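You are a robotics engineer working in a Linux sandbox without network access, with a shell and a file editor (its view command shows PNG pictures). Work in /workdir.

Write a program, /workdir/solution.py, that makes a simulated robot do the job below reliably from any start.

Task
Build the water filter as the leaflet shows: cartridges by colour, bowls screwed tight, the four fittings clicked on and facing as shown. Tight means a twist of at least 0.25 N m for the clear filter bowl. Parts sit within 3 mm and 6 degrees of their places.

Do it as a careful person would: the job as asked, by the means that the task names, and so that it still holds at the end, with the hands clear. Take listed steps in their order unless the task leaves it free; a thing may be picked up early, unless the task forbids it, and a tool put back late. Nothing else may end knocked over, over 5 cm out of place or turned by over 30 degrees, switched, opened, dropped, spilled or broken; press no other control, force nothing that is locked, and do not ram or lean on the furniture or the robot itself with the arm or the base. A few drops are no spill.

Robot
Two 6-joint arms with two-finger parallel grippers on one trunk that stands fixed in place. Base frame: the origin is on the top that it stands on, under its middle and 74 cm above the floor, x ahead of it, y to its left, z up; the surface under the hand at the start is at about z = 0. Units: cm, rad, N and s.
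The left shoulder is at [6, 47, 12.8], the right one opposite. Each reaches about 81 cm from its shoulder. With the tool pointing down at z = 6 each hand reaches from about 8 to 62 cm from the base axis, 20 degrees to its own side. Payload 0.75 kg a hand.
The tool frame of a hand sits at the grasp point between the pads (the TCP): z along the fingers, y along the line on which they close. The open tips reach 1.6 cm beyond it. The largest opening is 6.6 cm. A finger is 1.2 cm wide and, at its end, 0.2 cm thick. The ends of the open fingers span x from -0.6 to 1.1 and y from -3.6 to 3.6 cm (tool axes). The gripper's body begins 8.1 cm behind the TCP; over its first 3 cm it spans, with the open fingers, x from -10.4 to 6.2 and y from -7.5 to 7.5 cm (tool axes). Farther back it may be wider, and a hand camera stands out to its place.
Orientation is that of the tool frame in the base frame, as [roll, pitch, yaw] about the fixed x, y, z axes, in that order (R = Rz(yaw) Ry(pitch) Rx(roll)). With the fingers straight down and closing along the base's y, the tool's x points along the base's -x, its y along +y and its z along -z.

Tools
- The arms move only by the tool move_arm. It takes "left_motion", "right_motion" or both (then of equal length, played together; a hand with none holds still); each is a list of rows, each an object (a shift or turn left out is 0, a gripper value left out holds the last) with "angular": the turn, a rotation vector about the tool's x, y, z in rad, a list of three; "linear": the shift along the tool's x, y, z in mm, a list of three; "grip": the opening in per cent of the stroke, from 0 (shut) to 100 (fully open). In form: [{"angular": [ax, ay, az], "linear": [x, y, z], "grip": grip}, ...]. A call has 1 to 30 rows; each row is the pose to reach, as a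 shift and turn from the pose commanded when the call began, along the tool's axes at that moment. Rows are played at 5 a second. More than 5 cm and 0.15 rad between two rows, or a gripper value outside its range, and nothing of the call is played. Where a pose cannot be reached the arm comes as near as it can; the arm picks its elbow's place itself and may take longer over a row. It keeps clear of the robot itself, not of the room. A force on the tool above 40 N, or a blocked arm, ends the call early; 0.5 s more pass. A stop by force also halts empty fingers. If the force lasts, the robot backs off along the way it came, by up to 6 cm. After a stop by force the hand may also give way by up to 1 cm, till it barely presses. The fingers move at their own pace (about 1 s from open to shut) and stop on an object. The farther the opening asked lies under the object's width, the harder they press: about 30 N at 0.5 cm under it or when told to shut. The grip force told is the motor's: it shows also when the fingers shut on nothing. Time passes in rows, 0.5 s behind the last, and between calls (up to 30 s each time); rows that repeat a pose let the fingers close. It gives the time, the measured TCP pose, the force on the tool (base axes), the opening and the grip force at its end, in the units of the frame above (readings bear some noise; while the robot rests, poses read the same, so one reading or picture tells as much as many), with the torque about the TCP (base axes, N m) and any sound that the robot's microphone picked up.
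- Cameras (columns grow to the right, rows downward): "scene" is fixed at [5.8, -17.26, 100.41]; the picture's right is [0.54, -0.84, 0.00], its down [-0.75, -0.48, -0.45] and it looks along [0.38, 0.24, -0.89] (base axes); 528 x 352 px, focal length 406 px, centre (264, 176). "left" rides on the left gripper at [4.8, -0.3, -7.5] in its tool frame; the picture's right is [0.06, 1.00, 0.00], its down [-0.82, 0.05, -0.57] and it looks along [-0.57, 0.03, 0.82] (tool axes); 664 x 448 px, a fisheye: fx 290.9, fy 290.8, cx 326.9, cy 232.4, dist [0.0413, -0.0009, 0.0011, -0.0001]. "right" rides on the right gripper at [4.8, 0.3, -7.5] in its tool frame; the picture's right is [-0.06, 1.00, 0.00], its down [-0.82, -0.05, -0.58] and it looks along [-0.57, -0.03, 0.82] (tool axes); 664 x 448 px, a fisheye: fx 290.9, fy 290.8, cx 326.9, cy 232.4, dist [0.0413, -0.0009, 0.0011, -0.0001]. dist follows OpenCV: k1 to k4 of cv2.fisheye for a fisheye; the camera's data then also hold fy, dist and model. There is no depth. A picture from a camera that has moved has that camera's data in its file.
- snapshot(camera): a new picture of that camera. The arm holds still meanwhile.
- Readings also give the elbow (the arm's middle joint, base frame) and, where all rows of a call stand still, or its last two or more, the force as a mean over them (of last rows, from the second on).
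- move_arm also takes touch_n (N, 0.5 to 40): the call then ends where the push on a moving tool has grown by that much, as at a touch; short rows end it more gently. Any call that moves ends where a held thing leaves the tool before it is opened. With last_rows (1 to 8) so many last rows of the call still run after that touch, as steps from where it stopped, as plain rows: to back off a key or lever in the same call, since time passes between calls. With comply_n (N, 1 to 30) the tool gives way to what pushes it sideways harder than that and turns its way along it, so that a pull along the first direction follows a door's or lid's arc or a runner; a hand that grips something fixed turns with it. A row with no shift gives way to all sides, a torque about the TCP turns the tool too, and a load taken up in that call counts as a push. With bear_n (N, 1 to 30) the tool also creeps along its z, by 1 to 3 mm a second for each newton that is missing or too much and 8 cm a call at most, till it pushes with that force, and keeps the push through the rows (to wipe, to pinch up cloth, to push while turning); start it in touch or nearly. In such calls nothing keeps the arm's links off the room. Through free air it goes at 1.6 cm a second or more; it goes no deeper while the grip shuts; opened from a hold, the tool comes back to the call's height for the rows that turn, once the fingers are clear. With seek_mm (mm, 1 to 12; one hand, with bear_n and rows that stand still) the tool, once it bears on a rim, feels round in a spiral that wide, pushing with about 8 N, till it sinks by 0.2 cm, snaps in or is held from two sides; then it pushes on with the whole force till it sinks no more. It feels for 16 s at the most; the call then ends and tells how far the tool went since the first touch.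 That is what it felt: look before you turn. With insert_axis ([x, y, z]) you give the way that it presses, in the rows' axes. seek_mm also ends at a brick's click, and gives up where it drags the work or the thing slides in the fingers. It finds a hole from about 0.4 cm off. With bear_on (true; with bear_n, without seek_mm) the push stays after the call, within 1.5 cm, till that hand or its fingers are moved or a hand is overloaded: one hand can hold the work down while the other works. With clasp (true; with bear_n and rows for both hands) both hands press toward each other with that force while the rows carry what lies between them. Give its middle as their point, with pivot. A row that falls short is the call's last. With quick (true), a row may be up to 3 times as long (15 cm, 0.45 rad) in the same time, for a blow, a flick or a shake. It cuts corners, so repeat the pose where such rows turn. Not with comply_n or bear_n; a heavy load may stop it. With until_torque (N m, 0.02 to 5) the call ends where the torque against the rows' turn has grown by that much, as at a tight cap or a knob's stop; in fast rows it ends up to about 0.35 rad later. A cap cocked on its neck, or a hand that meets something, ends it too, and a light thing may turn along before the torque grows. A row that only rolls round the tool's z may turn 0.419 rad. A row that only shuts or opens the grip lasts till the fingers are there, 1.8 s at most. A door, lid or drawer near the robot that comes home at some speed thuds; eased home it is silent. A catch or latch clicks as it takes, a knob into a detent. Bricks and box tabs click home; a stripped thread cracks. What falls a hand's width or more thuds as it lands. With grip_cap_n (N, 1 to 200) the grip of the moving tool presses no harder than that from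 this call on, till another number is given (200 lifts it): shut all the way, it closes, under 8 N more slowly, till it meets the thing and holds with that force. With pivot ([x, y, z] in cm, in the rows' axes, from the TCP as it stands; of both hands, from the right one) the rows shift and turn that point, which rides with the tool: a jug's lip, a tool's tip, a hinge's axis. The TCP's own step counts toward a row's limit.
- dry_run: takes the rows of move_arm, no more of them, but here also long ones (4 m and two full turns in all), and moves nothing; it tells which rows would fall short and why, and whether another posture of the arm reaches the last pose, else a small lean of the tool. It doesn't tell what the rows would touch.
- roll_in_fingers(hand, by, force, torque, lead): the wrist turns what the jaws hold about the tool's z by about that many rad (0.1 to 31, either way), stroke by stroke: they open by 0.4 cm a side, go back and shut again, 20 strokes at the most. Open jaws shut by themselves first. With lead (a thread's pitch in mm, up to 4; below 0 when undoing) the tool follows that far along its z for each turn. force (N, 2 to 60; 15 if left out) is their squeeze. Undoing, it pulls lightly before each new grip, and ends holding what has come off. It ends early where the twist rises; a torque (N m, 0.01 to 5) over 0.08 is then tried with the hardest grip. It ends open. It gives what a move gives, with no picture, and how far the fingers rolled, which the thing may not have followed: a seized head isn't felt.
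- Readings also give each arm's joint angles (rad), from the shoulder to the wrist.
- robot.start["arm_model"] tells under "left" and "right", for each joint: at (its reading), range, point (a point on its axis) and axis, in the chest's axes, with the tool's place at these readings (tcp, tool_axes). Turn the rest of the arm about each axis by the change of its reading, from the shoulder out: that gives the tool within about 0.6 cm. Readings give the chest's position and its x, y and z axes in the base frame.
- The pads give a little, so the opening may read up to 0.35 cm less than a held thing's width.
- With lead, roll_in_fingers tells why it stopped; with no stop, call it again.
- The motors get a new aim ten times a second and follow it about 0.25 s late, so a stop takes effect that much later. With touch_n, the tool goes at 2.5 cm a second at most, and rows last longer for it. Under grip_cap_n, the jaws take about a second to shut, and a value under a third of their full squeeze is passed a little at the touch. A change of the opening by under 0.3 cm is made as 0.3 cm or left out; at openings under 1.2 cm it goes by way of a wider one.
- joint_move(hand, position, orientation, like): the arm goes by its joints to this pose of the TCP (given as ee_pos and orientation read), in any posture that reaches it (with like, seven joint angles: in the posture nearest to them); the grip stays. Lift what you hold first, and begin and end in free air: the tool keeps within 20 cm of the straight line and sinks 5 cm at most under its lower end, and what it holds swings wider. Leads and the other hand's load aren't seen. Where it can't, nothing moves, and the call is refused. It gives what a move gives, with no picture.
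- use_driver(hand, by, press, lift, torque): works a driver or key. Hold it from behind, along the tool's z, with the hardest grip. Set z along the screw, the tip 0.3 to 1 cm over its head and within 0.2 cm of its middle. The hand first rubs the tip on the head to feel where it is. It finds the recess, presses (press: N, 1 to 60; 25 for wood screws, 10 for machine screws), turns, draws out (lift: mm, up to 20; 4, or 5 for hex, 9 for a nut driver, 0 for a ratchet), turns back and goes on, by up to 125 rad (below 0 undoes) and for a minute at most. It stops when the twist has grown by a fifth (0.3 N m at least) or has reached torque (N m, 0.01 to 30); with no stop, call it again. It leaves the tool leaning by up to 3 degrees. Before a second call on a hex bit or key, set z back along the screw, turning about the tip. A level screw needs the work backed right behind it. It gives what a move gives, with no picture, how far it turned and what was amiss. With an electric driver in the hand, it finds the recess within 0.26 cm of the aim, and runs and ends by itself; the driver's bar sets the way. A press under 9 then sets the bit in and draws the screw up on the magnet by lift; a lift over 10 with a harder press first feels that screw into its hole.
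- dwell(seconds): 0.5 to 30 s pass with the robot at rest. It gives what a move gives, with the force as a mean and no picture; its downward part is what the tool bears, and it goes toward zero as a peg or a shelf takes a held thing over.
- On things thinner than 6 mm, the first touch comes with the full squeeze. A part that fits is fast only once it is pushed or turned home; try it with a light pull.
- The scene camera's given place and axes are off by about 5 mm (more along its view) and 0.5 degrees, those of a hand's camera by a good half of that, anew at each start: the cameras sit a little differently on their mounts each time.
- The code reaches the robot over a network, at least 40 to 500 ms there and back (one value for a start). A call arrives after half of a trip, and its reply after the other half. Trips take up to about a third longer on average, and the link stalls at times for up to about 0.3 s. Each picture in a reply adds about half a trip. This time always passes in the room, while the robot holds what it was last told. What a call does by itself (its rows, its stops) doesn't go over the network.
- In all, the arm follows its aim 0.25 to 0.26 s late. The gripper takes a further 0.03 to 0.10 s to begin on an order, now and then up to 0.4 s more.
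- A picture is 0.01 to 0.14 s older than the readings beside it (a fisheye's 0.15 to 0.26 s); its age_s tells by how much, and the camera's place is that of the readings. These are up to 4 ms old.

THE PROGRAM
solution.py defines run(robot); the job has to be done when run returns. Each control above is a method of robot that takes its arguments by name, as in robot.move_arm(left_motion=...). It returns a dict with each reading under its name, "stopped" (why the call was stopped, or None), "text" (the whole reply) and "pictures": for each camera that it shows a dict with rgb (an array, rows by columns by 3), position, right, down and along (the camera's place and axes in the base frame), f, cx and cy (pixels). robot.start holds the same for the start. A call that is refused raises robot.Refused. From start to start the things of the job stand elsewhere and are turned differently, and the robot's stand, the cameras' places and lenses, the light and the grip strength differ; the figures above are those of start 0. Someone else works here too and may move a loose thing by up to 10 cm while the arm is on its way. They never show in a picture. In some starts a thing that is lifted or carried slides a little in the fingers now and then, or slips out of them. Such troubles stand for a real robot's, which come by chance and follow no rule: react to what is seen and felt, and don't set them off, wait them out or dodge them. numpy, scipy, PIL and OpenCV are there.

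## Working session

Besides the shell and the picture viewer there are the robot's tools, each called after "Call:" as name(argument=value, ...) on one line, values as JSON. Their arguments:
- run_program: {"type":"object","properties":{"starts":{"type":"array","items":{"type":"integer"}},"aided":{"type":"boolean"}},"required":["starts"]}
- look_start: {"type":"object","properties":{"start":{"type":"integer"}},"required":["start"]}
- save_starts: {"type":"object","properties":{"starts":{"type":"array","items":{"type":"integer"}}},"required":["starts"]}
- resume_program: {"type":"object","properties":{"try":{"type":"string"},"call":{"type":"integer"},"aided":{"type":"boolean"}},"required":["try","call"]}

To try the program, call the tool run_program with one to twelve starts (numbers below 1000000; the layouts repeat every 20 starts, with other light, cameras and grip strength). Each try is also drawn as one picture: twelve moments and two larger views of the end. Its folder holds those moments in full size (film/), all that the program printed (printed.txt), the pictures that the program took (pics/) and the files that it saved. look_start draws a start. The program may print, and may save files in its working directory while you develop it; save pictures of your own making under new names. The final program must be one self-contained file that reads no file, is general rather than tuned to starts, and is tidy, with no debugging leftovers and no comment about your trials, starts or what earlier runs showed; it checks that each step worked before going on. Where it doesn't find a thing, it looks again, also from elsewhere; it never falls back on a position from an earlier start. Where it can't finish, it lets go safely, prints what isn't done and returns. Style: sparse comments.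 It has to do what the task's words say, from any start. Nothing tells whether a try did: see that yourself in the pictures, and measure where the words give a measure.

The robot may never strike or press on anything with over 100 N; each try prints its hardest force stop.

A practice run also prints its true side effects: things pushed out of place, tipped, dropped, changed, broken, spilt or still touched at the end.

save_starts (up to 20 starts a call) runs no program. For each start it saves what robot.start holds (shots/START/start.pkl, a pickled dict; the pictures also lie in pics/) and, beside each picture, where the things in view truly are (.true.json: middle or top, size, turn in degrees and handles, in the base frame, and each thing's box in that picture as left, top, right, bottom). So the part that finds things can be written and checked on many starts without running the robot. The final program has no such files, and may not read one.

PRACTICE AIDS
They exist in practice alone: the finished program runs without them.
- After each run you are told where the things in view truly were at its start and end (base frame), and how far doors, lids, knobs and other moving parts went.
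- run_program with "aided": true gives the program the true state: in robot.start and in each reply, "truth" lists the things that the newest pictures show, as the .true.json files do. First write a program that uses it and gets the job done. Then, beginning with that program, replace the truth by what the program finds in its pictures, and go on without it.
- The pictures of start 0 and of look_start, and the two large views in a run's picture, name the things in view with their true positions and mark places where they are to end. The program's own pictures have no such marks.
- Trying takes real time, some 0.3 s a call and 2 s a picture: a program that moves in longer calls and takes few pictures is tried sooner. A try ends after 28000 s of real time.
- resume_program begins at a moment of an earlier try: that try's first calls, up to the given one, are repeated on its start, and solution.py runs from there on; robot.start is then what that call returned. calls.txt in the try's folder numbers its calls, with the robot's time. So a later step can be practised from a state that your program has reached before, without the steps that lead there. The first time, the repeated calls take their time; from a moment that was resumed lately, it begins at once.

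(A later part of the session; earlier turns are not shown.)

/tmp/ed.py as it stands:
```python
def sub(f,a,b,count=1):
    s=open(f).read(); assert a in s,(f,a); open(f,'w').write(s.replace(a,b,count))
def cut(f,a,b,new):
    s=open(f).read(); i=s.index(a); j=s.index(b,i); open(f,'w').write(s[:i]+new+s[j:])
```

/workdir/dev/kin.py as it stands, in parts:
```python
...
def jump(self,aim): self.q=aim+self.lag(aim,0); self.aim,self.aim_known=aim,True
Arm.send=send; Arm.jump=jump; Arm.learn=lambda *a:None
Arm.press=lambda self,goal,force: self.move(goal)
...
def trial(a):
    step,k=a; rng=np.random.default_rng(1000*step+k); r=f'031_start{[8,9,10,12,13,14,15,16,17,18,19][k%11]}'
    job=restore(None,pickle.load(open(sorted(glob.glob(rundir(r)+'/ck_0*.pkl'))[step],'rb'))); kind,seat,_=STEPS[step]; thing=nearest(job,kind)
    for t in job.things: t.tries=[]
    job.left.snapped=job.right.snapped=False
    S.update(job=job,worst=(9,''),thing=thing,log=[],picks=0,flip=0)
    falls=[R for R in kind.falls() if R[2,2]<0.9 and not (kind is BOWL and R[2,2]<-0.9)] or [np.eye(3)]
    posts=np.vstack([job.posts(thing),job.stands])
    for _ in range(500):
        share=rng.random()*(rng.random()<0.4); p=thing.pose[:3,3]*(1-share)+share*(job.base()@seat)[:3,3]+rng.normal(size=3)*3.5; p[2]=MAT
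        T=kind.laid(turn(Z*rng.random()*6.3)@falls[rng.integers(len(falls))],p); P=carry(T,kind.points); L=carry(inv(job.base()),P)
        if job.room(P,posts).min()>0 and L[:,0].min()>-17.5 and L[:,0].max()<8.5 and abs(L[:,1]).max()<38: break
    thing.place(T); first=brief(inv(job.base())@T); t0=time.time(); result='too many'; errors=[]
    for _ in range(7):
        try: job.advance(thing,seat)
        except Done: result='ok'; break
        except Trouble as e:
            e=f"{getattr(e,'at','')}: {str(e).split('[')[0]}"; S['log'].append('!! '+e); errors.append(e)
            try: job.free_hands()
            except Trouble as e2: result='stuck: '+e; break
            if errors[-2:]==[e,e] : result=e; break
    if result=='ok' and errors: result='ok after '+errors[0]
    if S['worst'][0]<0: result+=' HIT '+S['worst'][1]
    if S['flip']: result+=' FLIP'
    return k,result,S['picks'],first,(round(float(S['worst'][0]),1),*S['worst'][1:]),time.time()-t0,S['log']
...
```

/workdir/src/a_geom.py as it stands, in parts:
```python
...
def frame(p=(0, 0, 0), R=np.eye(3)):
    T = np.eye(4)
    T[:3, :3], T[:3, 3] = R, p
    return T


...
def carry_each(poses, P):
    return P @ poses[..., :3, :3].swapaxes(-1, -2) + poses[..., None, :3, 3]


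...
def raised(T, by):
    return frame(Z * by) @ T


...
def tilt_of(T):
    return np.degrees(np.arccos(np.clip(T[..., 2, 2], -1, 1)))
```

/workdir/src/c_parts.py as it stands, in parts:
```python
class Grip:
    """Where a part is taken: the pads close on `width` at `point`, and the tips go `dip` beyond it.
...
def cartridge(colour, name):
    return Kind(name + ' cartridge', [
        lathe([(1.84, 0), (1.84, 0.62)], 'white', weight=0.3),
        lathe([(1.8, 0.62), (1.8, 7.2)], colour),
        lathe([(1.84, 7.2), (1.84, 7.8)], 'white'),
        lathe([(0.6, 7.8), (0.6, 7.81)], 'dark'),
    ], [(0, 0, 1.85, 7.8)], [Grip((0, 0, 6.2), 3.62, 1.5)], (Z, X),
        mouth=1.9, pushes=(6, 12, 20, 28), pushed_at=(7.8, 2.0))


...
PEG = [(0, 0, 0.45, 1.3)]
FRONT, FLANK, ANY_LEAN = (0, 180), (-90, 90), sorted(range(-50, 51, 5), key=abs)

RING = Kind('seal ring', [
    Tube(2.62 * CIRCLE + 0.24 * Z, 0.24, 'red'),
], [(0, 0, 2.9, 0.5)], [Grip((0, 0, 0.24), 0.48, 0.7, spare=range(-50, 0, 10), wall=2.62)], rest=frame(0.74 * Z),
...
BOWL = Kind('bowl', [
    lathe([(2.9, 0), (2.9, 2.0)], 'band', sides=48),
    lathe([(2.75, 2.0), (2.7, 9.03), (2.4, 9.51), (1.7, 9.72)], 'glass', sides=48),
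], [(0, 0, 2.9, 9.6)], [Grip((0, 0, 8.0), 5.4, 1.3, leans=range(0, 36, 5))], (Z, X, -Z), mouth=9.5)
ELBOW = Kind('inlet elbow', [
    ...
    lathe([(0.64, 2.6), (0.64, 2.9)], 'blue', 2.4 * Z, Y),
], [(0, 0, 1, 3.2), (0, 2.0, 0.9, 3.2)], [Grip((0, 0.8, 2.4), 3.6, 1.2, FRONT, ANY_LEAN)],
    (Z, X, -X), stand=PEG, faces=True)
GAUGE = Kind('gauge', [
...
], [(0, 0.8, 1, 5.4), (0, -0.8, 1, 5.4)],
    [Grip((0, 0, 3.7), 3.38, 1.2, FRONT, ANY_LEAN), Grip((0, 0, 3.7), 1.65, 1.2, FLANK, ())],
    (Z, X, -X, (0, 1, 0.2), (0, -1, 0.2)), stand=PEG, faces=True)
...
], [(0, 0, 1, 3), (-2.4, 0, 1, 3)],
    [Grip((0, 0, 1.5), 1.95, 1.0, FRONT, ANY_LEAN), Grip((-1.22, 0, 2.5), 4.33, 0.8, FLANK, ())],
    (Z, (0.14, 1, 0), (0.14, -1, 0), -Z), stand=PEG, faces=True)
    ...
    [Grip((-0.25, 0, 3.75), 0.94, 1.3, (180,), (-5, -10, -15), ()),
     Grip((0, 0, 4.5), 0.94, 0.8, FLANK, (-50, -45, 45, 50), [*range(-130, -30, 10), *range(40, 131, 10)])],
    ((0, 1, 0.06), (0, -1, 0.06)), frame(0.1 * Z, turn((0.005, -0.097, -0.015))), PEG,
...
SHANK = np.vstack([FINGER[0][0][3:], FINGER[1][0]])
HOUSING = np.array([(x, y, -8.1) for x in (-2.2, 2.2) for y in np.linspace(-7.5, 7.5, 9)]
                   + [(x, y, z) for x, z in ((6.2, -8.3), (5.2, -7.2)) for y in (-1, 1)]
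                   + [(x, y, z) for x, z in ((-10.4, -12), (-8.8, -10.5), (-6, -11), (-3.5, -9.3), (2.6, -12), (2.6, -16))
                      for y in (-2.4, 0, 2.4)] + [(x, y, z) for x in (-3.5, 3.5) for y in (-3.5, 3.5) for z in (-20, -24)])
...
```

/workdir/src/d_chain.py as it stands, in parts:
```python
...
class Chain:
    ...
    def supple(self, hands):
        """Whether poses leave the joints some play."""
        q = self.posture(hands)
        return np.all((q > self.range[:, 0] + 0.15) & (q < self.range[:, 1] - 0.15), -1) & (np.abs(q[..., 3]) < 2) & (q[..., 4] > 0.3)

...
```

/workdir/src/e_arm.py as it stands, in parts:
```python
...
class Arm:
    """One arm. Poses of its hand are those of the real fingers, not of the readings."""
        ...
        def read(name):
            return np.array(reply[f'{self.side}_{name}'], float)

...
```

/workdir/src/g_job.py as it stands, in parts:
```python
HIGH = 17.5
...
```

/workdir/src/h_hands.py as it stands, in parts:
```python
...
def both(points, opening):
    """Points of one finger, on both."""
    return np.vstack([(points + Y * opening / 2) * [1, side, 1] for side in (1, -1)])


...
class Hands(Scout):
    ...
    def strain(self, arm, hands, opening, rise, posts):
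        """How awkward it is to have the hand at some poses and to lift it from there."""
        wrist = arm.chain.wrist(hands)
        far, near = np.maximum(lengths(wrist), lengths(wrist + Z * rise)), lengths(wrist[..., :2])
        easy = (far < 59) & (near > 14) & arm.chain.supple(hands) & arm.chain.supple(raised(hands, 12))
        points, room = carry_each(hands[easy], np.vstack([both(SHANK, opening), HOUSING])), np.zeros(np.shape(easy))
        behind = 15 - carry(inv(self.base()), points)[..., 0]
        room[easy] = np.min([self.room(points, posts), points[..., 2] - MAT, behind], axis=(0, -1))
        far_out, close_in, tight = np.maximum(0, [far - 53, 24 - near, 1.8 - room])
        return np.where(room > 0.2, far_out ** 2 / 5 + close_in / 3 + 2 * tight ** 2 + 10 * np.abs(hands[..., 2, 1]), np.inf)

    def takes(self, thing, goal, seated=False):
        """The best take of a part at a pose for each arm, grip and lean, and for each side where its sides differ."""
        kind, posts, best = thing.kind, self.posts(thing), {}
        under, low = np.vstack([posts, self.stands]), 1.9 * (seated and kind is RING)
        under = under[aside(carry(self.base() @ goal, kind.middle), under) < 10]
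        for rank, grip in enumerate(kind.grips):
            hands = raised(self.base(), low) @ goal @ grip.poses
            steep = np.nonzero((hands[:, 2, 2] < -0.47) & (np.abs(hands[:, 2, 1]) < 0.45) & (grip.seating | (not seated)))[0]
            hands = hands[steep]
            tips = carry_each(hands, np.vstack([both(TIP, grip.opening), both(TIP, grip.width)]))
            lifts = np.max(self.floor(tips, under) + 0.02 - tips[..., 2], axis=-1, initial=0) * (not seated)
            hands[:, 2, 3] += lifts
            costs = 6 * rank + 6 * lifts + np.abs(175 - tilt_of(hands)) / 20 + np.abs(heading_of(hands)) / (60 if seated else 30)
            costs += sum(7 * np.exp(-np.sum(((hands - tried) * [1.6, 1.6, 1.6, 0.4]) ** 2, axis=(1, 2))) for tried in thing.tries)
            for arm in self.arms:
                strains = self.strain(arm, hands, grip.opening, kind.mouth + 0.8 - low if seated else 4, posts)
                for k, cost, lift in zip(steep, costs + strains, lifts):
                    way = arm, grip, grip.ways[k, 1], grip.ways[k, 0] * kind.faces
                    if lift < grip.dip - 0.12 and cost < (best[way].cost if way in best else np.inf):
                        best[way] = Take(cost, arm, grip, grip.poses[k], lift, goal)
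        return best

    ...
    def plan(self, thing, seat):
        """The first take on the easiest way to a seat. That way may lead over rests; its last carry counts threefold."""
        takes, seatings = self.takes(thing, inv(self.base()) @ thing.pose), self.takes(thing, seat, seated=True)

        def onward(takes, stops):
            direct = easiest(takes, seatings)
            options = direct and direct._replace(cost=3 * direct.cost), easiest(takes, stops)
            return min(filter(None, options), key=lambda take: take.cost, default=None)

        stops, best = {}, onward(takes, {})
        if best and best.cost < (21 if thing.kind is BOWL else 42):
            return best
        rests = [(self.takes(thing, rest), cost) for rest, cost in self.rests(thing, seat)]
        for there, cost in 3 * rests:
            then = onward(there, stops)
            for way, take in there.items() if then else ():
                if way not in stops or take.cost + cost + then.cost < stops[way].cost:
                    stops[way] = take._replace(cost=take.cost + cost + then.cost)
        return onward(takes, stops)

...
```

```bash
cd /workdir && python3 - <<'E'
exec(open('/tmp/ed.py').read())
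sub('dev/kin.py',"Arm.learn=lambda *a:None","Arm.learn=lambda *a:None; Arm.lag=lambda *a:np.zeros(6)")
f='src/h_hands.py'
sub(f,"""        points, room = carry_each(hands[easy], np.vstack([both(SHANK, opening), HOUSING])), np.zeros(np.shape(easy))
""","""        points = carry_each(hands[easy], np.vstack([both(SHANK, opening), both(SHANK, max(0, opening - 1.8)), HOUSING]))
        room = np.zeros(np.shape(easy))
""")
sub(f,"(21 if thing.kind is BOWL else 42)","(21 if thing.kind is BOWL or tilt_of(thing.pose) > 30 else 42)")
E
sed -i 's/for _ in range(7):/for _ in range(8):/' dev/kin.py; (time python3 dev/kin.py 0,3,12,13,14,15 22) 2>&1 | cut -c1-200
```

```text
seal ring picks {1: 22} 0s
   22 ok 
green cartridge picks {3: 10, 2: 10} 20s
   20 ok 
   2 : no hand can take the green cartridge to its place [11, 13]
gauge picks {2: 16, 3: 2} 7s
   18 ok 
   4 : no hand can take the gauge to its place [2, 15, 16, 17]
inlet elbow picks {2: 12, 3: 7} 4s
   19 ok 
   3 : no hand can take the inlet elbow to its place [3, 4, 18]
lever picks {3: 5, 2: 8, 4: 3} 8s
   16 ok 
   6 : no hand can take the lever to its place [1, 3, 10, 16, 18, 19]
spout picks {2: 16, 3: 2} 1s
   18 ok 
   4 : no hand can take the spout to its place [2, 4, 5, 16]

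real	7m47.776s
user	12m48.982s
sys	1m58.868s
```

```bash
cd /workdir && python3 - <<'E'
exec(open('/tmp/ed.py').read())
f='src/c_parts.py'
sub(f,"[Grip((0, 0, 6.2), 3.62, 1.5)], (Z, X),","[Grip((0, 0, 6.2), 3.62, 1.5), Grip((0, 0, 3), 3.62, 1.5, leans=(), spare=ACROSS)], (Z, X),")
sub(f,"FRONT, FLANK, ANY_LEAN = (0, 180), (-90, 90), sorted(range(-50, 51, 5), key=abs)\n","""FRONT, FLANK, ANY_LEAN = (0, 180), (-90, 90), sorted(range(-50, 51, 5), key=abs)
ACROSS = (-110, -90, -70, 70, 90, 110)
FOOT = Grip((0, 0, 0.8), 1.96, 0.9, range(-180, 180, 30), (), (-130, -110, -90, 90, 110, 130))
""")
sub(f,"[Grip((0, 0, 8.0), 5.4, 1.3, leans=range(0, 36, 5))], (Z, X, -Z), mouth=9.5)","[Grip((0, 0, 8.0), 5.4, 1.3, leans=range(0, 36, 5)), Grip((0, 0, 4), 5.4, 1.3, leans=(), spare=ACROSS)],\n    (Z, X, -Z), mouth=9.5)")
sub(f,"1.2, FRONT, ANY_LEAN)],\n    (Z, X, -X), stand","1.2, FRONT, ANY_LEAN), FOOT],\n    (Z, X, -X), stand")
sub(f,"1.65, 1.2, FLANK, ())],","1.65, 1.2, FLANK, ()), FOOT],")
sub(f,"4.33, 0.8, FLANK, ())],","4.33, 0.8, FLANK, ()), FOOT],")
sub(f,"*range(40, 131, 10)])],","*range(40, 131, 10)]), FOOT],")
E
(time python3 dev/kin.py 12,13,14,15 22; python3 dev/kin.py 3 11:13: -v; python3 dev/kin.py 9 1:12:6:8:9: -v) 2>&1 | cut -c1-200
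```

```text
gauge picks {2: 17, 3: 4} 8s
   21 ok 
   1 : no hand can take the gauge to its place [15]
inlet elbow picks {2: 12, 3: 9} 5s
   21 ok 
   1 : no hand can take the inlet elbow to its place [4]
lever picks {3: 11, 2: 8, 4: 1} 9s
   20 ok 
   2 : no hand can take the lever to its place [1, 16]
spout picks {2: 16, 3: 5} 2s
   21 ok 
   1 : no hand can take the spout to its place [4]

real	4m36.863s
user	7m45.876s
sys	1m6.876s
green cartridge picks {3: 2} 27s
   2 ok 
(11, 'ok', 3, '[-1.85 18.91  1.84]t90h162', (1.0, 'shank in pick', array([30.46, 12.02,  4.45]), array([29.53, 13.17,  3.49,  1.5 ]), 2))
     pick green cartridge[32.86 13.84  2.84]t90h163<41.3 left g6 lean 90 side -0 lift 0.00 to h-0 l0 goal [ 4.9  19.    1.84]t90h-0>
     pick green cartridge[39.62 14.06  2.84]t90h1<14.2 left g5 lean 60 side -0 lift 0.00 to h50 l60 goal [-11.   4.   0.]t0h50>
     pick green cartridge[24.01 -1.25  1.  ]t0h51<0.2 right g5 lean 5 side -50 lift 0.00 to h0 l5 goal [ 2.4 -8.6  2.6]t0h50>
(13, 'ok', 3, '[-3.   22.97  1.84]t90h163', (0.3, 'shank in pick', array([41.49, 27.35,  7.37]), array([43.6 , 27.53,  8.8 ,  1.85]), 1))
     pick green cartridge[37.04 24.67  2.84]t90h162<56.0 left g6 lean 110 side -180 lift 0.00 to h-180 l20 goal [ 5.4  19.    1.84]t90h0>
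     pick green cartridge[45.39 20.6   2.84]t90h-1<20.1 left g5 lean 50 side 10 lift 0.06 to h50 l50 goal [-10.5  -5.5   0. ]t0h40>
     pick green cartridge[29.17 -3.69  1.  ]t0h39<3.8 right g5 lean 15 side -40 lift 0.00 to h10 l15 goal [ 2.4 -8.6  2.6]t0h50>
bowl picks {3: 2, 2: 1} 25s
   3 ok 
   2 align: the bowl has slid too far in the fingers [1, 12]
(1, 'align: the bowl has slid too far in the fingers', 4, '[ -0.85 -16.97   2.9 ]t90h132', (0.9, 'shank in set_down', array([ 23.27, -19.48,  10.86]), array([ 22.08, -21.03,  12.39,   1.  ]), 1))
     pick bowl[ 30.48 -16.5    3.9 ]t90h133<33.0 right g10 lean 100 side 170 lift 0.00 to h40 l14 goal [ -7.22 -27.12   2.9 ]t90h-140>
     pick bowl[ 24.2 -26.7   3.9]t90h-140<15.8 right g10 lean 60 side 170 lift 0.00 to h40 l60 goal [-10.5   4.    0. ]t0h-130>
     pick bowl[20.65  4.39  1.  ]t0h-130<2.0 left g10 lean 5 side 130 lift 0.00 to h0 l5 goal [2.4 8.6 3. ]t0h-130>
     !! align: the bowl has slid too far in the fingers
     pick bowl[20.65  4.39  1.  ]t0h-130<2.0 left g10 lean 5 side 130 lift 0.00 to h0 l5 goal [2.4 8.6 3. ]t0h-130>
     !! align: the bowl has slid too far in the fingers
(12, 'align: the bowl has slid too far in the fingers', 4, '[  1.98 -15.47   2.9 ]t90h104', (0.9, 'shank in set_down', array([ 23.27, -19.48,  10.86]), array([ 22.08, -21.03,  12.39,   1.  ]), 1))
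     pick bowl[ 33.3  -14.97   3.9 ]t90h104<31.0 right g10 lean 100 side -180 lift 0.00 to h40 l14 goal [ -7.22 -27.12   2.9 ]t90h-140>
     pick bowl[ 24.2 -26.7   3.9]t90h-140<15.8 right g10 lean 60 side -180 lift 0.00 to h40 l60 goal [-10.5   4.    0. ]t0h-140>
     pick bowl[20.65  4.39  1.  ]t0h-140<2.0 left g10 lean 5 side 140 lift 0.00 to h-0 l5 goal [2.4 8.6 3. ]t0h-140>
     !! align: the bowl has slid too far in the fingers
     pick bowl[20.65  4.39  1.  ]t0h-140<2.0 left g10 lean 5 side 140 lift 0.00 to h-0 l5 goal [2.4 8.6 3. ]t0h-140>
     !! align: the bowl has slid too far in the fingers
(6, 'ok', 3, '[ -3.58 -15.39   2.9 ]t90h66', (0.5, 'shank in travel', array([ 20.89, -24.29,  11.84]), array([ 21.65, -25.6 ,  11.82,   1.  ]), 2))
     pick bowl[ 32.05 -19.06   3.9 ]t90h69<51.2 right g11 lean 110 side -180 lift 0.00 to h-20 l20 goal [-14.57 -14.34   2.9 ]t90h160>
     pick bowl[ 21.02 -18.58   3.9 ]t90h163<21.7 right g10 lean 35 side -170 lift 0.00 to h-0 l35 goal [-10.5   4.    0. ]t0h170>
     pick bowl[24.13 -0.05  1.  ]t0h173<7.0 left g10 lean 20 side -170 lift 0.00 to h-40 l20 goal [2.4 8.6 3. ]t0h130>
(8, 'ok', 3, '[ -0.27 -21.63   2.9 ]t90h30', (0.9, 'shank in set_down', array([ 28.49, -17.03,   4.83]), array([ 29.88, -16.67,   4.9 ,   0.5 ]), 1))
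     pick bowl[ 34.33 -26.56   3.9 ]t90h32<52.2 right g11 lean 110 side 10 lift 0.00 to h-20 l28 goal [ -5.93 -17.16   2.9 ]t90h-20>
     pick bowl[ 28.53 -22.27   3.9 ]t90h-18<20.3 right g10 lean 60 side -10 lift 0.00 to h-80 l60 goal [-10.  14.   0.]t0h-70>
     pick bowl[23.5   8.75  1.  ]t0h-68<7.7 left g10 lean 25 side 70 lift 0.00 to h-30 l25 goal [2.4 8.6 3. ]t0h-100>
(9, 'ok', 2, '[  0.71 -25.08   2.9 ]t90h-107', (0.4, 'housing in pick', array([ 40.05, -12.15,  10.71]), array([ 37.92, -11.32,  11.4 ,   1.85]), 1))
     pick bowl[ 36.77 -27.84   3.9 ]t90h-105<25.3 right g10 lean 60 side -0 lift 0.00 to h-80 l60 goal [-10.5  13.5   0. ]t0h-80>
     pick bowl[24.29 10.34  1.  ]t0h-78<6.7 left g10 lean 20 side 80 lift 0.00 to h-30 l20 goal [2.4 8.6 3. ]t0h-110>
```

```bash
cd /workdir && python3 - <<'E'
exec(open('/tmp/ed.py').read())
sub('src/a_geom.py',"    return frame(Z * by) @ T","    return T + np.multiply.outer(by, frame(Z) - frame())")
f='src/h_hands.py'
sub(f,"""        easy = (far < 59) & (near > 14) & arm.chain.supple(hands) & arm.chain.supple(raised(hands, 12))
""","""        lifted = raised(hands, np.maximum(rise, HIGH - hands[..., 2, 3]))
        easy = (far < 59) & (near > 14) & arm.chain.supple(hands) & arm.chain.supple(lifted)
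""")
sub(f,"            hands[:, 2, 3] += lifts\n","            hands = raised(hands, lifts)\n")
E
for r in runs/030_start*; do echo == $r; grep -E "DROPPED|REFOUND|^!!" $r/log.txt | cut -c1-210 | head -14; done
```

```text
== runs/030_start0
DROPPED seal ring [26.16 15.93  7.53]t2h-0
!! 58 advance: Trouble test drop of seal ring
64 REFOUND True seal ring[26.15 15.94  1.8 ]t1h-141 [26.14 15.95  2.04] truth ('red seal ring', [26.7, 16.0, 2.0], -92.0, 0)
!! 107 align: Trouble the seal ring would not line up
129 REFOUND True seal ring[25.92 15.7   1.8 ]t2h-143 [25.92 15.71  2.04] truth ('red seal ring', [26.5, 15.8, 2.0], -95.0, 0)
!! 174 align: Trouble the seal ring would not line up
199 REFOUND True seal ring[25.9  15.57  1.78]t4h-143 [25.9  15.58  2.02] truth ('red seal ring', [26.4, 15.6, 2.0], -100.0, 0)
DROPPED seal ring [32.55 12.85  8.47]t0h-11
!! 253 advance: Trouble test drop of seal ring
259 REFOUND True seal ring[32.56 12.37  2.03]t16h105 [32.57 12.31  2.26] truth ('red seal ring', [33.0, 12.5, 2.6], -117.0, 30)
!! 261 pick: Trouble the seal ring is not where it was
267 REFOUND True seal ring[32.56 12.39  2.06]t17h101 [32.56 12.32  2.29] truth ('red seal ring', [33.0, 12.5, 2.6], -117.0, 30)
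!! 269 pick: Trouble the seal ring is not where it was
275 REFOUND True seal ring[32.59 12.41  2.11]t19h100 [32.58 12.34  2.34] truth ('red seal ring', [33.0, 12.5, 2.6], -117.0, 30)
== runs/030_start1
DROPPED green cartridge [39.28 16.01  8.03]t1h-2
!! 58 advance: Trouble test drop of green cartridge
64 REFOUND True green cartridge[39.35 15.92  1.08]t1h-22 [39.29 15.93  4.99] truth ('green filter cartridge', [39.0, 15.8, 4.9], -93.0, 0)
DROPPED black cartridge [39.19 20.93 11.3 ]t0h-14
!! 110 advance: Trouble test drop of black cartridge
114 REFOUND True black cartridge[36.63 12.36  2.75]t87h-109 [37.91 16.05  2.93] truth ('black filter cartridge', [37.6, 15.9, 2.9], 160.0, 90)
== runs/030_start10
== runs/030_start11
== runs/030_start2
DROPPED end plug [34.77 17.65  7.32]t1h1
!! 89 advance: Trouble test drop of end plug
95 REFOUND True end plug[34.66 17.71  1.16]t0h2 [34.66 17.71  2.36] truth ('blue end plug', [34.7, 17.8, 2.3], -87.0, 0)
== runs/030_start3
DROPPED end plug [33.56  9.72 13.21]t0h-5
!! 91 advance: Trouble test drop of end plug
97 REFOUND True end plug[33.53  9.77  3.7 ]t0h-0 [33.53  9.77  4.9 ] truth ('blue end plug', [33.1, 10.0, 4.8], -96.0, 0)
== runs/030_start4
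DROPPED bowl [ 41.51 -15.79  13.3 ]t1h9
!! 56 advance: Trouble test drop of bowl
60 REFOUND True bowl[ 40.3  -20.24   3.69]t91h49 [ 37.1 -23.9   3.6] truth ('clear filter bowl', [37.5, -23.5, 3.8], -25.0, 92)
!! 92 pick: Trouble the bowl is not where it was
98 REFOUND True bowl[ 37.31 -23.61   4.15]t92h17 [ 32.66 -25.01   3.96] truth ('clear filter bowl', [33.3, -24.5, 3.8], 101.0, 92)
!! 112 travel: Trouble the right arm cannot reach [ 32. -24.  21.]
134 REFOUND True bowl[ 37.08 -22.41   3.62]t90h19 [ 32.48 -23.96   3.59] truth ('clear filter bowl', [33.0, -23.6, 3.8], -59.0, 92)
!! 152 travel: Trouble the right arm cannot reach [ 33. -24.  22.]
177 REFOUND True bowl[ 36.84 -21.55   3.61]t91h27 [ 32.52 -23.77   3.52] truth ('clear filter bowl', [33.0, -23.4, 3.8], -52.0, 92)
!! 192 travel: Trouble the right arm cannot reach [ 32. -24.  21.]
212 REFOUND True bowl[ 37.15 -21.9    3.63]t92h29 [ 32.87 -24.21   3.48] truth ('clear filter bowl', [33.4, -23.8, 3.8], 14.0, 92)
!! 226 travel: Trouble the right arm cannot reach [ 32. -24.  21.]
244 REFOUND True bowl[ 37.16 -21.65   3.66]t92h29 [ 32.9  -23.99   3.5 ] truth ('clear filter bowl', [33.4, -23.6, 3.8], -55.0, 92)
!! 258 travel: Trouble the right arm cannot reach [ 32. -24.  21.]
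== runs/030_start5
!! 45 pick: Trouble the bowl is not where it was
51 REFOUND True bowl[ 33.42 -25.63   1.06]t2h180 [ 33.29 -25.64   5.92] truth ('clear filter bowl', [33.5, -25.3, 5.8], -89.0, 0)
== runs/030_start6
DROPPED gauge [27.44 -0.83  7.62]t1h-1
!! 58 advance: Trouble test drop of gauge
64 REFOUND True gauge[28.73  0.49  2.19]t91h-18 [31.3  -0.34  2.16] truth ('filter gauge', [30.7, -0.6, 2.0], -108.0, 94)
!! 64 advance: Trouble no hand can take the gauge to its place
69 REFOUND True gauge[28.73  0.49  2.24]t91h-18 [31.29 -0.34  2.2 ] truth ('filter gauge', [30.7, -0.6, 2.0], -108.0, 94)
!! 69 advance: Trouble no hand can take the gauge to its place
73 REFOUND True gauge[28.74  0.5   2.27]t91h-18 [31.31 -0.33  2.24] truth ('filter gauge', [30.7, -0.6, 2.0], -108.0, 94)
!! 73 advance: Trouble no hand can take the gauge to its place
77 REFOUND True gauge[28.72  0.5   2.31]t91h-18 [31.29 -0.32  2.27] truth ('filter gauge', [30.7, -0.6, 2.0], -108.0, 94)
!! 77 advance: Trouble no hand can take the gauge to its place
81 REFOUND True gauge[28.73  0.5   2.31]t91h-18 [31.3  -0.32  2.27] truth ('filter gauge', [30.7, -0.6, 2.0], -108.0, 94)
!! 81 advance: Trouble no hand can take the gauge to its place
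85 REFOUND True gauge[28.73  0.49  2.28]t91h-18 [31.29 -0.32  2.25] truth ('filter gauge', [30.7, -0.6, 2.0], -108.0, 94)
!! 85 advance: Trouble no hand can take the gauge to its place
== runs/030_start7
DROPPED gauge [24.54 -3.01 15.43]t1h2
!! 59 advance: Trouble test drop of gauge
63 REFOUND True gauge[24.75 -2.28  1.82]t77h-172 [25.8   0.12  2.41] truth ('filter gauge', [25.4, 0.0, 2.6], -52.0, 75)
!! 63 advance: Trouble no hand can take the gauge to its place
91 REFOUND True gauge[24.69 -2.33  1.91]t78h-168 [25.78  0.07  2.49] truth ('filter gauge', [25.4, 0.0, 2.6], -52.0, 75)
!! 91 advance: Trouble no hand can take the gauge to its place
95 REFOUND True gauge[24.77 -2.33  1.87]t77h-166 [25.79  0.1   2.45] truth ('filter gauge', [25.4, 0.0, 2.6], -52.0, 75)
!! 95 advance: Trouble no hand can take the gauge to its place
99 REFOUND True gauge[24.77 -2.31  1.81]t77h-165 [25.77  0.12  2.41] truth ('filter gauge', [25.4, 0.0, 2.6], -52.0, 75)
!! 99 advance: Trouble no hand can take the gauge to its place
103 REFOUND True gauge[24.77 -2.31  1.82]t77h-164 [25.77  0.12  2.44] truth ('filter gauge', [25.4, 0.0, 2.6], -52.0, 75)
!! 103 advance: Trouble no hand can take the gauge to its place
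107 REFOUND True gauge[24.75 -2.33  1.81]t77h-163 [25.74  0.09  2.43] truth ('filter gauge', [25.4, 0.0, 2.6], -52.0, 75)
!! 107 advance: Trouble no hand can take the gauge to its place
== runs/030_start8
DROPPED lever [ 23.49 -14.94   7.16]t1h0
!! 58 advance: Trouble test drop of lever
64 REFOUND True lever[ 23.63 -14.79   1.41]t10h2 [ 22.25 -14.99   2.74] truth ('red filter lever', [22.2, -14.5, 2.8], -88.0, 11)
DROPPED spout [ 26.65 -26.66   7.39]t5h0
!! 115 advance: Trouble test drop of spout
130 REFOUND True spout[ 15.4  -25.07   2.26]t97h-46 [ 21.21 -26.19   1.79] truth None
!! 133 pick: Trouble the spout is not where it was
140 REFOUND True spout[ 24.33 -27.75   3.91]t105h-121 [ 19.7  -24.48   2.15] truth None
!! 147 pick: Trouble the spout is not where it was
153 REFOUND True spout[ 24.38 -27.76   3.44]t104h-122 [ 19.81 -24.35   1.78] truth None
!! 156 pick: Trouble the spout is not where it was
162 REFOUND True spout[ 24.34 -27.69   3.57]t104h-120 [ 19.73 -24.35   1.88] truth None
!! 169 pick: Trouble the spout is not where it was
175 REFOUND True spout[ 24.88 -27.02   3.4 ]t104h-113 [ 19.91 -24.22   1.75] truth None
== runs/030_start9
DROPPED lever [22.38 -7.06 14.27]t1h1
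!! 59 advance: Trouble test drop of lever
73 REFOUND True lever[21.82 -7.15  4.03]t157h-172 [20.39 -6.83  2.77] truth ('red filter lever', [20.8, -6.8, 2.0], -92.0, 39)
!! 75 pick: Trouble the lever is not where it was
81 REFOUND True lever[21.79 -7.21  4.03]t157h-173 [20.36 -6.88  2.78] truth ('red filter lever', [20.8, -6.8, 2.0], -92.0, 39)
!! 83 pick: Trouble the lever is not where it was
89 REFOUND True lever[21.79 -7.22  4.  ]t157h-173 [20.36 -6.89  2.75] truth ('red filter lever', [20.8, -6.8, 2.0], -92.0, 39)
!! 91 pick: Trouble the lever is not where it was
97 REFOUND True lever[21.8  -7.22  3.98]t157h-173 [20.37 -6.89  2.73] truth ('red filter lever', [20.8, -6.8, 2.0], -92.0, 39)
!! 99 pick: Trouble the lever is not where it was
105 REFOUND True lever[21.81 -7.22  3.97]t157h-174 [20.37 -6.88  2.73] truth ('red filter lever', [20.8, -6.8, 2.0], -92.0, 39)
!! 107 pick: Trouble the lever is not where it was
113 REFOUND True lever[21.81 -7.23  3.94]t157h-174 [20.37 -6.9   2.71] truth ('red filter lever', [20.8, -6.8, 2.0], -92.0, 39)
!! 115 pick: Trouble the lever is not where it was
```

```bash
cd /workdir && for r in runs/030_start* runs/031_start*; do grep -E "REFOUND|refind \(" $r/log.txt | awk -v r=$r '{print r, $0}' | cut -c1-150 | head -3; done | grep -v "refind" ; for r in runs/031_start*; do grep -E "^[0-9]+ refind" $r/log.txt | awk -v r=$r '{print r, $0}' | cut -c1-130 | head -4; done; python3 dev/show.py 030_start1 112 114 -s 1 -c 2 -p; grep -E "cartridge" runs/030_start1/printed.txt | tail -3; grep -E "REVIEW" runs/030_start1/log.txt | cut -c1-200
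```

```text
runs/030_start0 64 REFOUND True seal ring[26.15 15.94  1.8 ]t1h-141 [26.14 15.95  2.04] truth ('red seal ring', [26.7, 16.0, 2.0], -92.0, 0)
runs/030_start1 64 REFOUND True green cartridge[39.35 15.92  1.08]t1h-22 [39.29 15.93  4.99] truth ('green filter cartridge', [39.0, 15.8, 4.9], -93.0
runs/030_start2 95 REFOUND True end plug[34.66 17.71  1.16]t0h2 [34.66 17.71  2.36] truth ('blue end plug', [34.7, 17.8, 2.3], -87.0, 0)
runs/030_start3 97 REFOUND True end plug[33.53  9.77  3.7 ]t0h-0 [33.53  9.77  4.9 ] truth ('blue end plug', [33.1, 10.0, 4.8], -96.0, 0)
runs/030_start4 60 REFOUND True bowl[ 40.3  -20.24   3.69]t91h49 [ 37.1 -23.9   3.6] truth ('clear filter bowl', [37.5, -23.5, 3.8], -25.0, 92)
runs/030_start5 51 REFOUND True bowl[ 33.42 -25.63   1.06]t2h180 [ 33.29 -25.64   5.92] truth ('clear filter bowl', [33.5, -25.3, 5.8], -89.0, 0)
runs/030_start6 64 REFOUND True gauge[28.73  0.49  2.19]t91h-18 [31.3  -0.34  2.16] truth ('filter gauge', [30.7, -0.6, 2.0], -108.0, 94)
runs/030_start7 63 REFOUND True gauge[24.75 -2.28  1.82]t77h-172 [25.8   0.12  2.41] truth ('filter gauge', [25.4, 0.0, 2.6], -52.0, 75)
runs/030_start8 64 REFOUND True lever[ 23.63 -14.79   1.41]t10h2 [ 22.25 -14.99   2.74] truth ('red filter lever', [22.2, -14.5, 2.8], -88.0, 11)
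runs/030_start9 73 REFOUND True lever[21.82 -7.15  4.03]t157h-172 [20.39 -6.83  2.77] truth ('red filter lever', [20.8, -6.8, 2.0], -92.0, 39)
runs/031_start10 329 refind (bowl[ 37.34 -17.49   0.79]t0h-2 ([42.18 10.23  4.  ]t0h-1)) -> None
runs/031_start11 351 refind (bowl[28.74  0.91  1.05]t0h20 ([41.    6.17  4.  ]t0h1)) -> None
runs/031_start11 788 refind (spout[ 31.07 -25.84   3.04]t101h98 ([ 34.67 -14.09   3.6 ]t0h1)) -> None
runs/031_start11 800 refind (spout[ 31.58 -25.7    2.61]t100h95 ([ 34.68 -14.09   3.6 ]t0h1)) -> None
runs/031_start11 819 refind (spout[ 32.36 -24.27   4.63]t100h100 ([ 34.68 -14.09   3.6 ]t0h1)) -> None
runs/031_start12 60 refind (seal ring[21.39 15.    1.82]t1h41 ([ 38.03 -12.02   3.6 ]t0h2 [ 38.03 -12.02   4.28]t15h2 [ 38.03 -12.
runs/031_start16 109 refind (seal ring[19.96 15.07  1.81]t5h1 ([ 35.78 -11.91   3.6 ]t0h1 [ 35.78 -11.91   4.28]t15h1 [ 35.78 -11.
runs/031_start18 111 refind (seal ring[21.34 15.01  1.76]t6h2 ([ 37.98 -11.4    3.6 ]t0h2 [ 37.98 -11.4    4.28]t15h2 [ 37.98 -11.
runs/031_start19 571 refind (bowl[ 34.87 -35.79   1.03]t0h161 ([ 43.69 -10.45   4.  ]t0h-1)) -> None
runs/031_start8 109 refind (seal ring[21.56 13.15  1.77]t4h0 ([ 37.65 -13.59   3.6 ]t0h1 [ 37.65 -13.59   4.28]t15h1 [ 37.65 -13.5
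runs/031_start8 179 refind (seal ring[21.57 13.21  1.76]t4h-2 ([ 37.65 -13.56   3.6 ]t0h1 [ 37.65 -13.56   4.28]t15h1 [ 37.65 -13.
runs/031_start8 197 refind (seal ring[20.97 14.14  1.65]t13h-0 ([ 37.65 -13.57   3.6 ]t0h1 [ 37.65 -13.57   4.28]t15h1 [ 37.65 -13
runs/031_start9 120 refind (seal ring[17.93 33.91  1.8 ]t0h2 ([33.55  9.13  3.6 ]t0h0 [33.55  9.13  4.28]t15h0 [33.55  9.13  4.28]
runs/031_start9 128 refind (seal ring[17.94 33.9   1.8 ]t0h2 ([33.54  9.12  3.6 ]t0h0 [33.54  9.12  4.28]t15h0 [33.54  9.12  4.28]
runs/031_start9 136 refind (seal ring[17.93 33.91  1.81]t0h2 ([33.54  9.11  3.6 ]t0h0 [33.54  9.11  4.28]t15h0 [33.54  9.11  4.28]
runs/031_start9 144 refind (seal ring[17.89 33.88  1.82]t0h2 ([33.54  9.1   3.6 ]t0h0 [33.54  9.1   4.28]t15h0 [33.54  9.1   4.28]
Trying again: test drop of green cartridge.
Trying again: test drop of black cartridge.
92 REVIEW green cartridge [0.   0.02 0.06] tilt 1.3 yaw -0.4 truth ('green filter cartridge', [36.7, -11.1, 7.5], -144.0, 1) base [35.13 -2.38 -2.65] [('water filter base', [34.7, -2.5, 3.3], -93.0, 0
155 REVIEW black cartridge [-0.03  0.03  0.01] tilt 0.2 yaw 0.5 truth ('black filter cartridge', [37.1, -2.6, 7.5], 18.0, 180) base [35.14 -2.38 -2.69] [('water filter base', [34.7, -2.5, 3.3], -93.0,
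```

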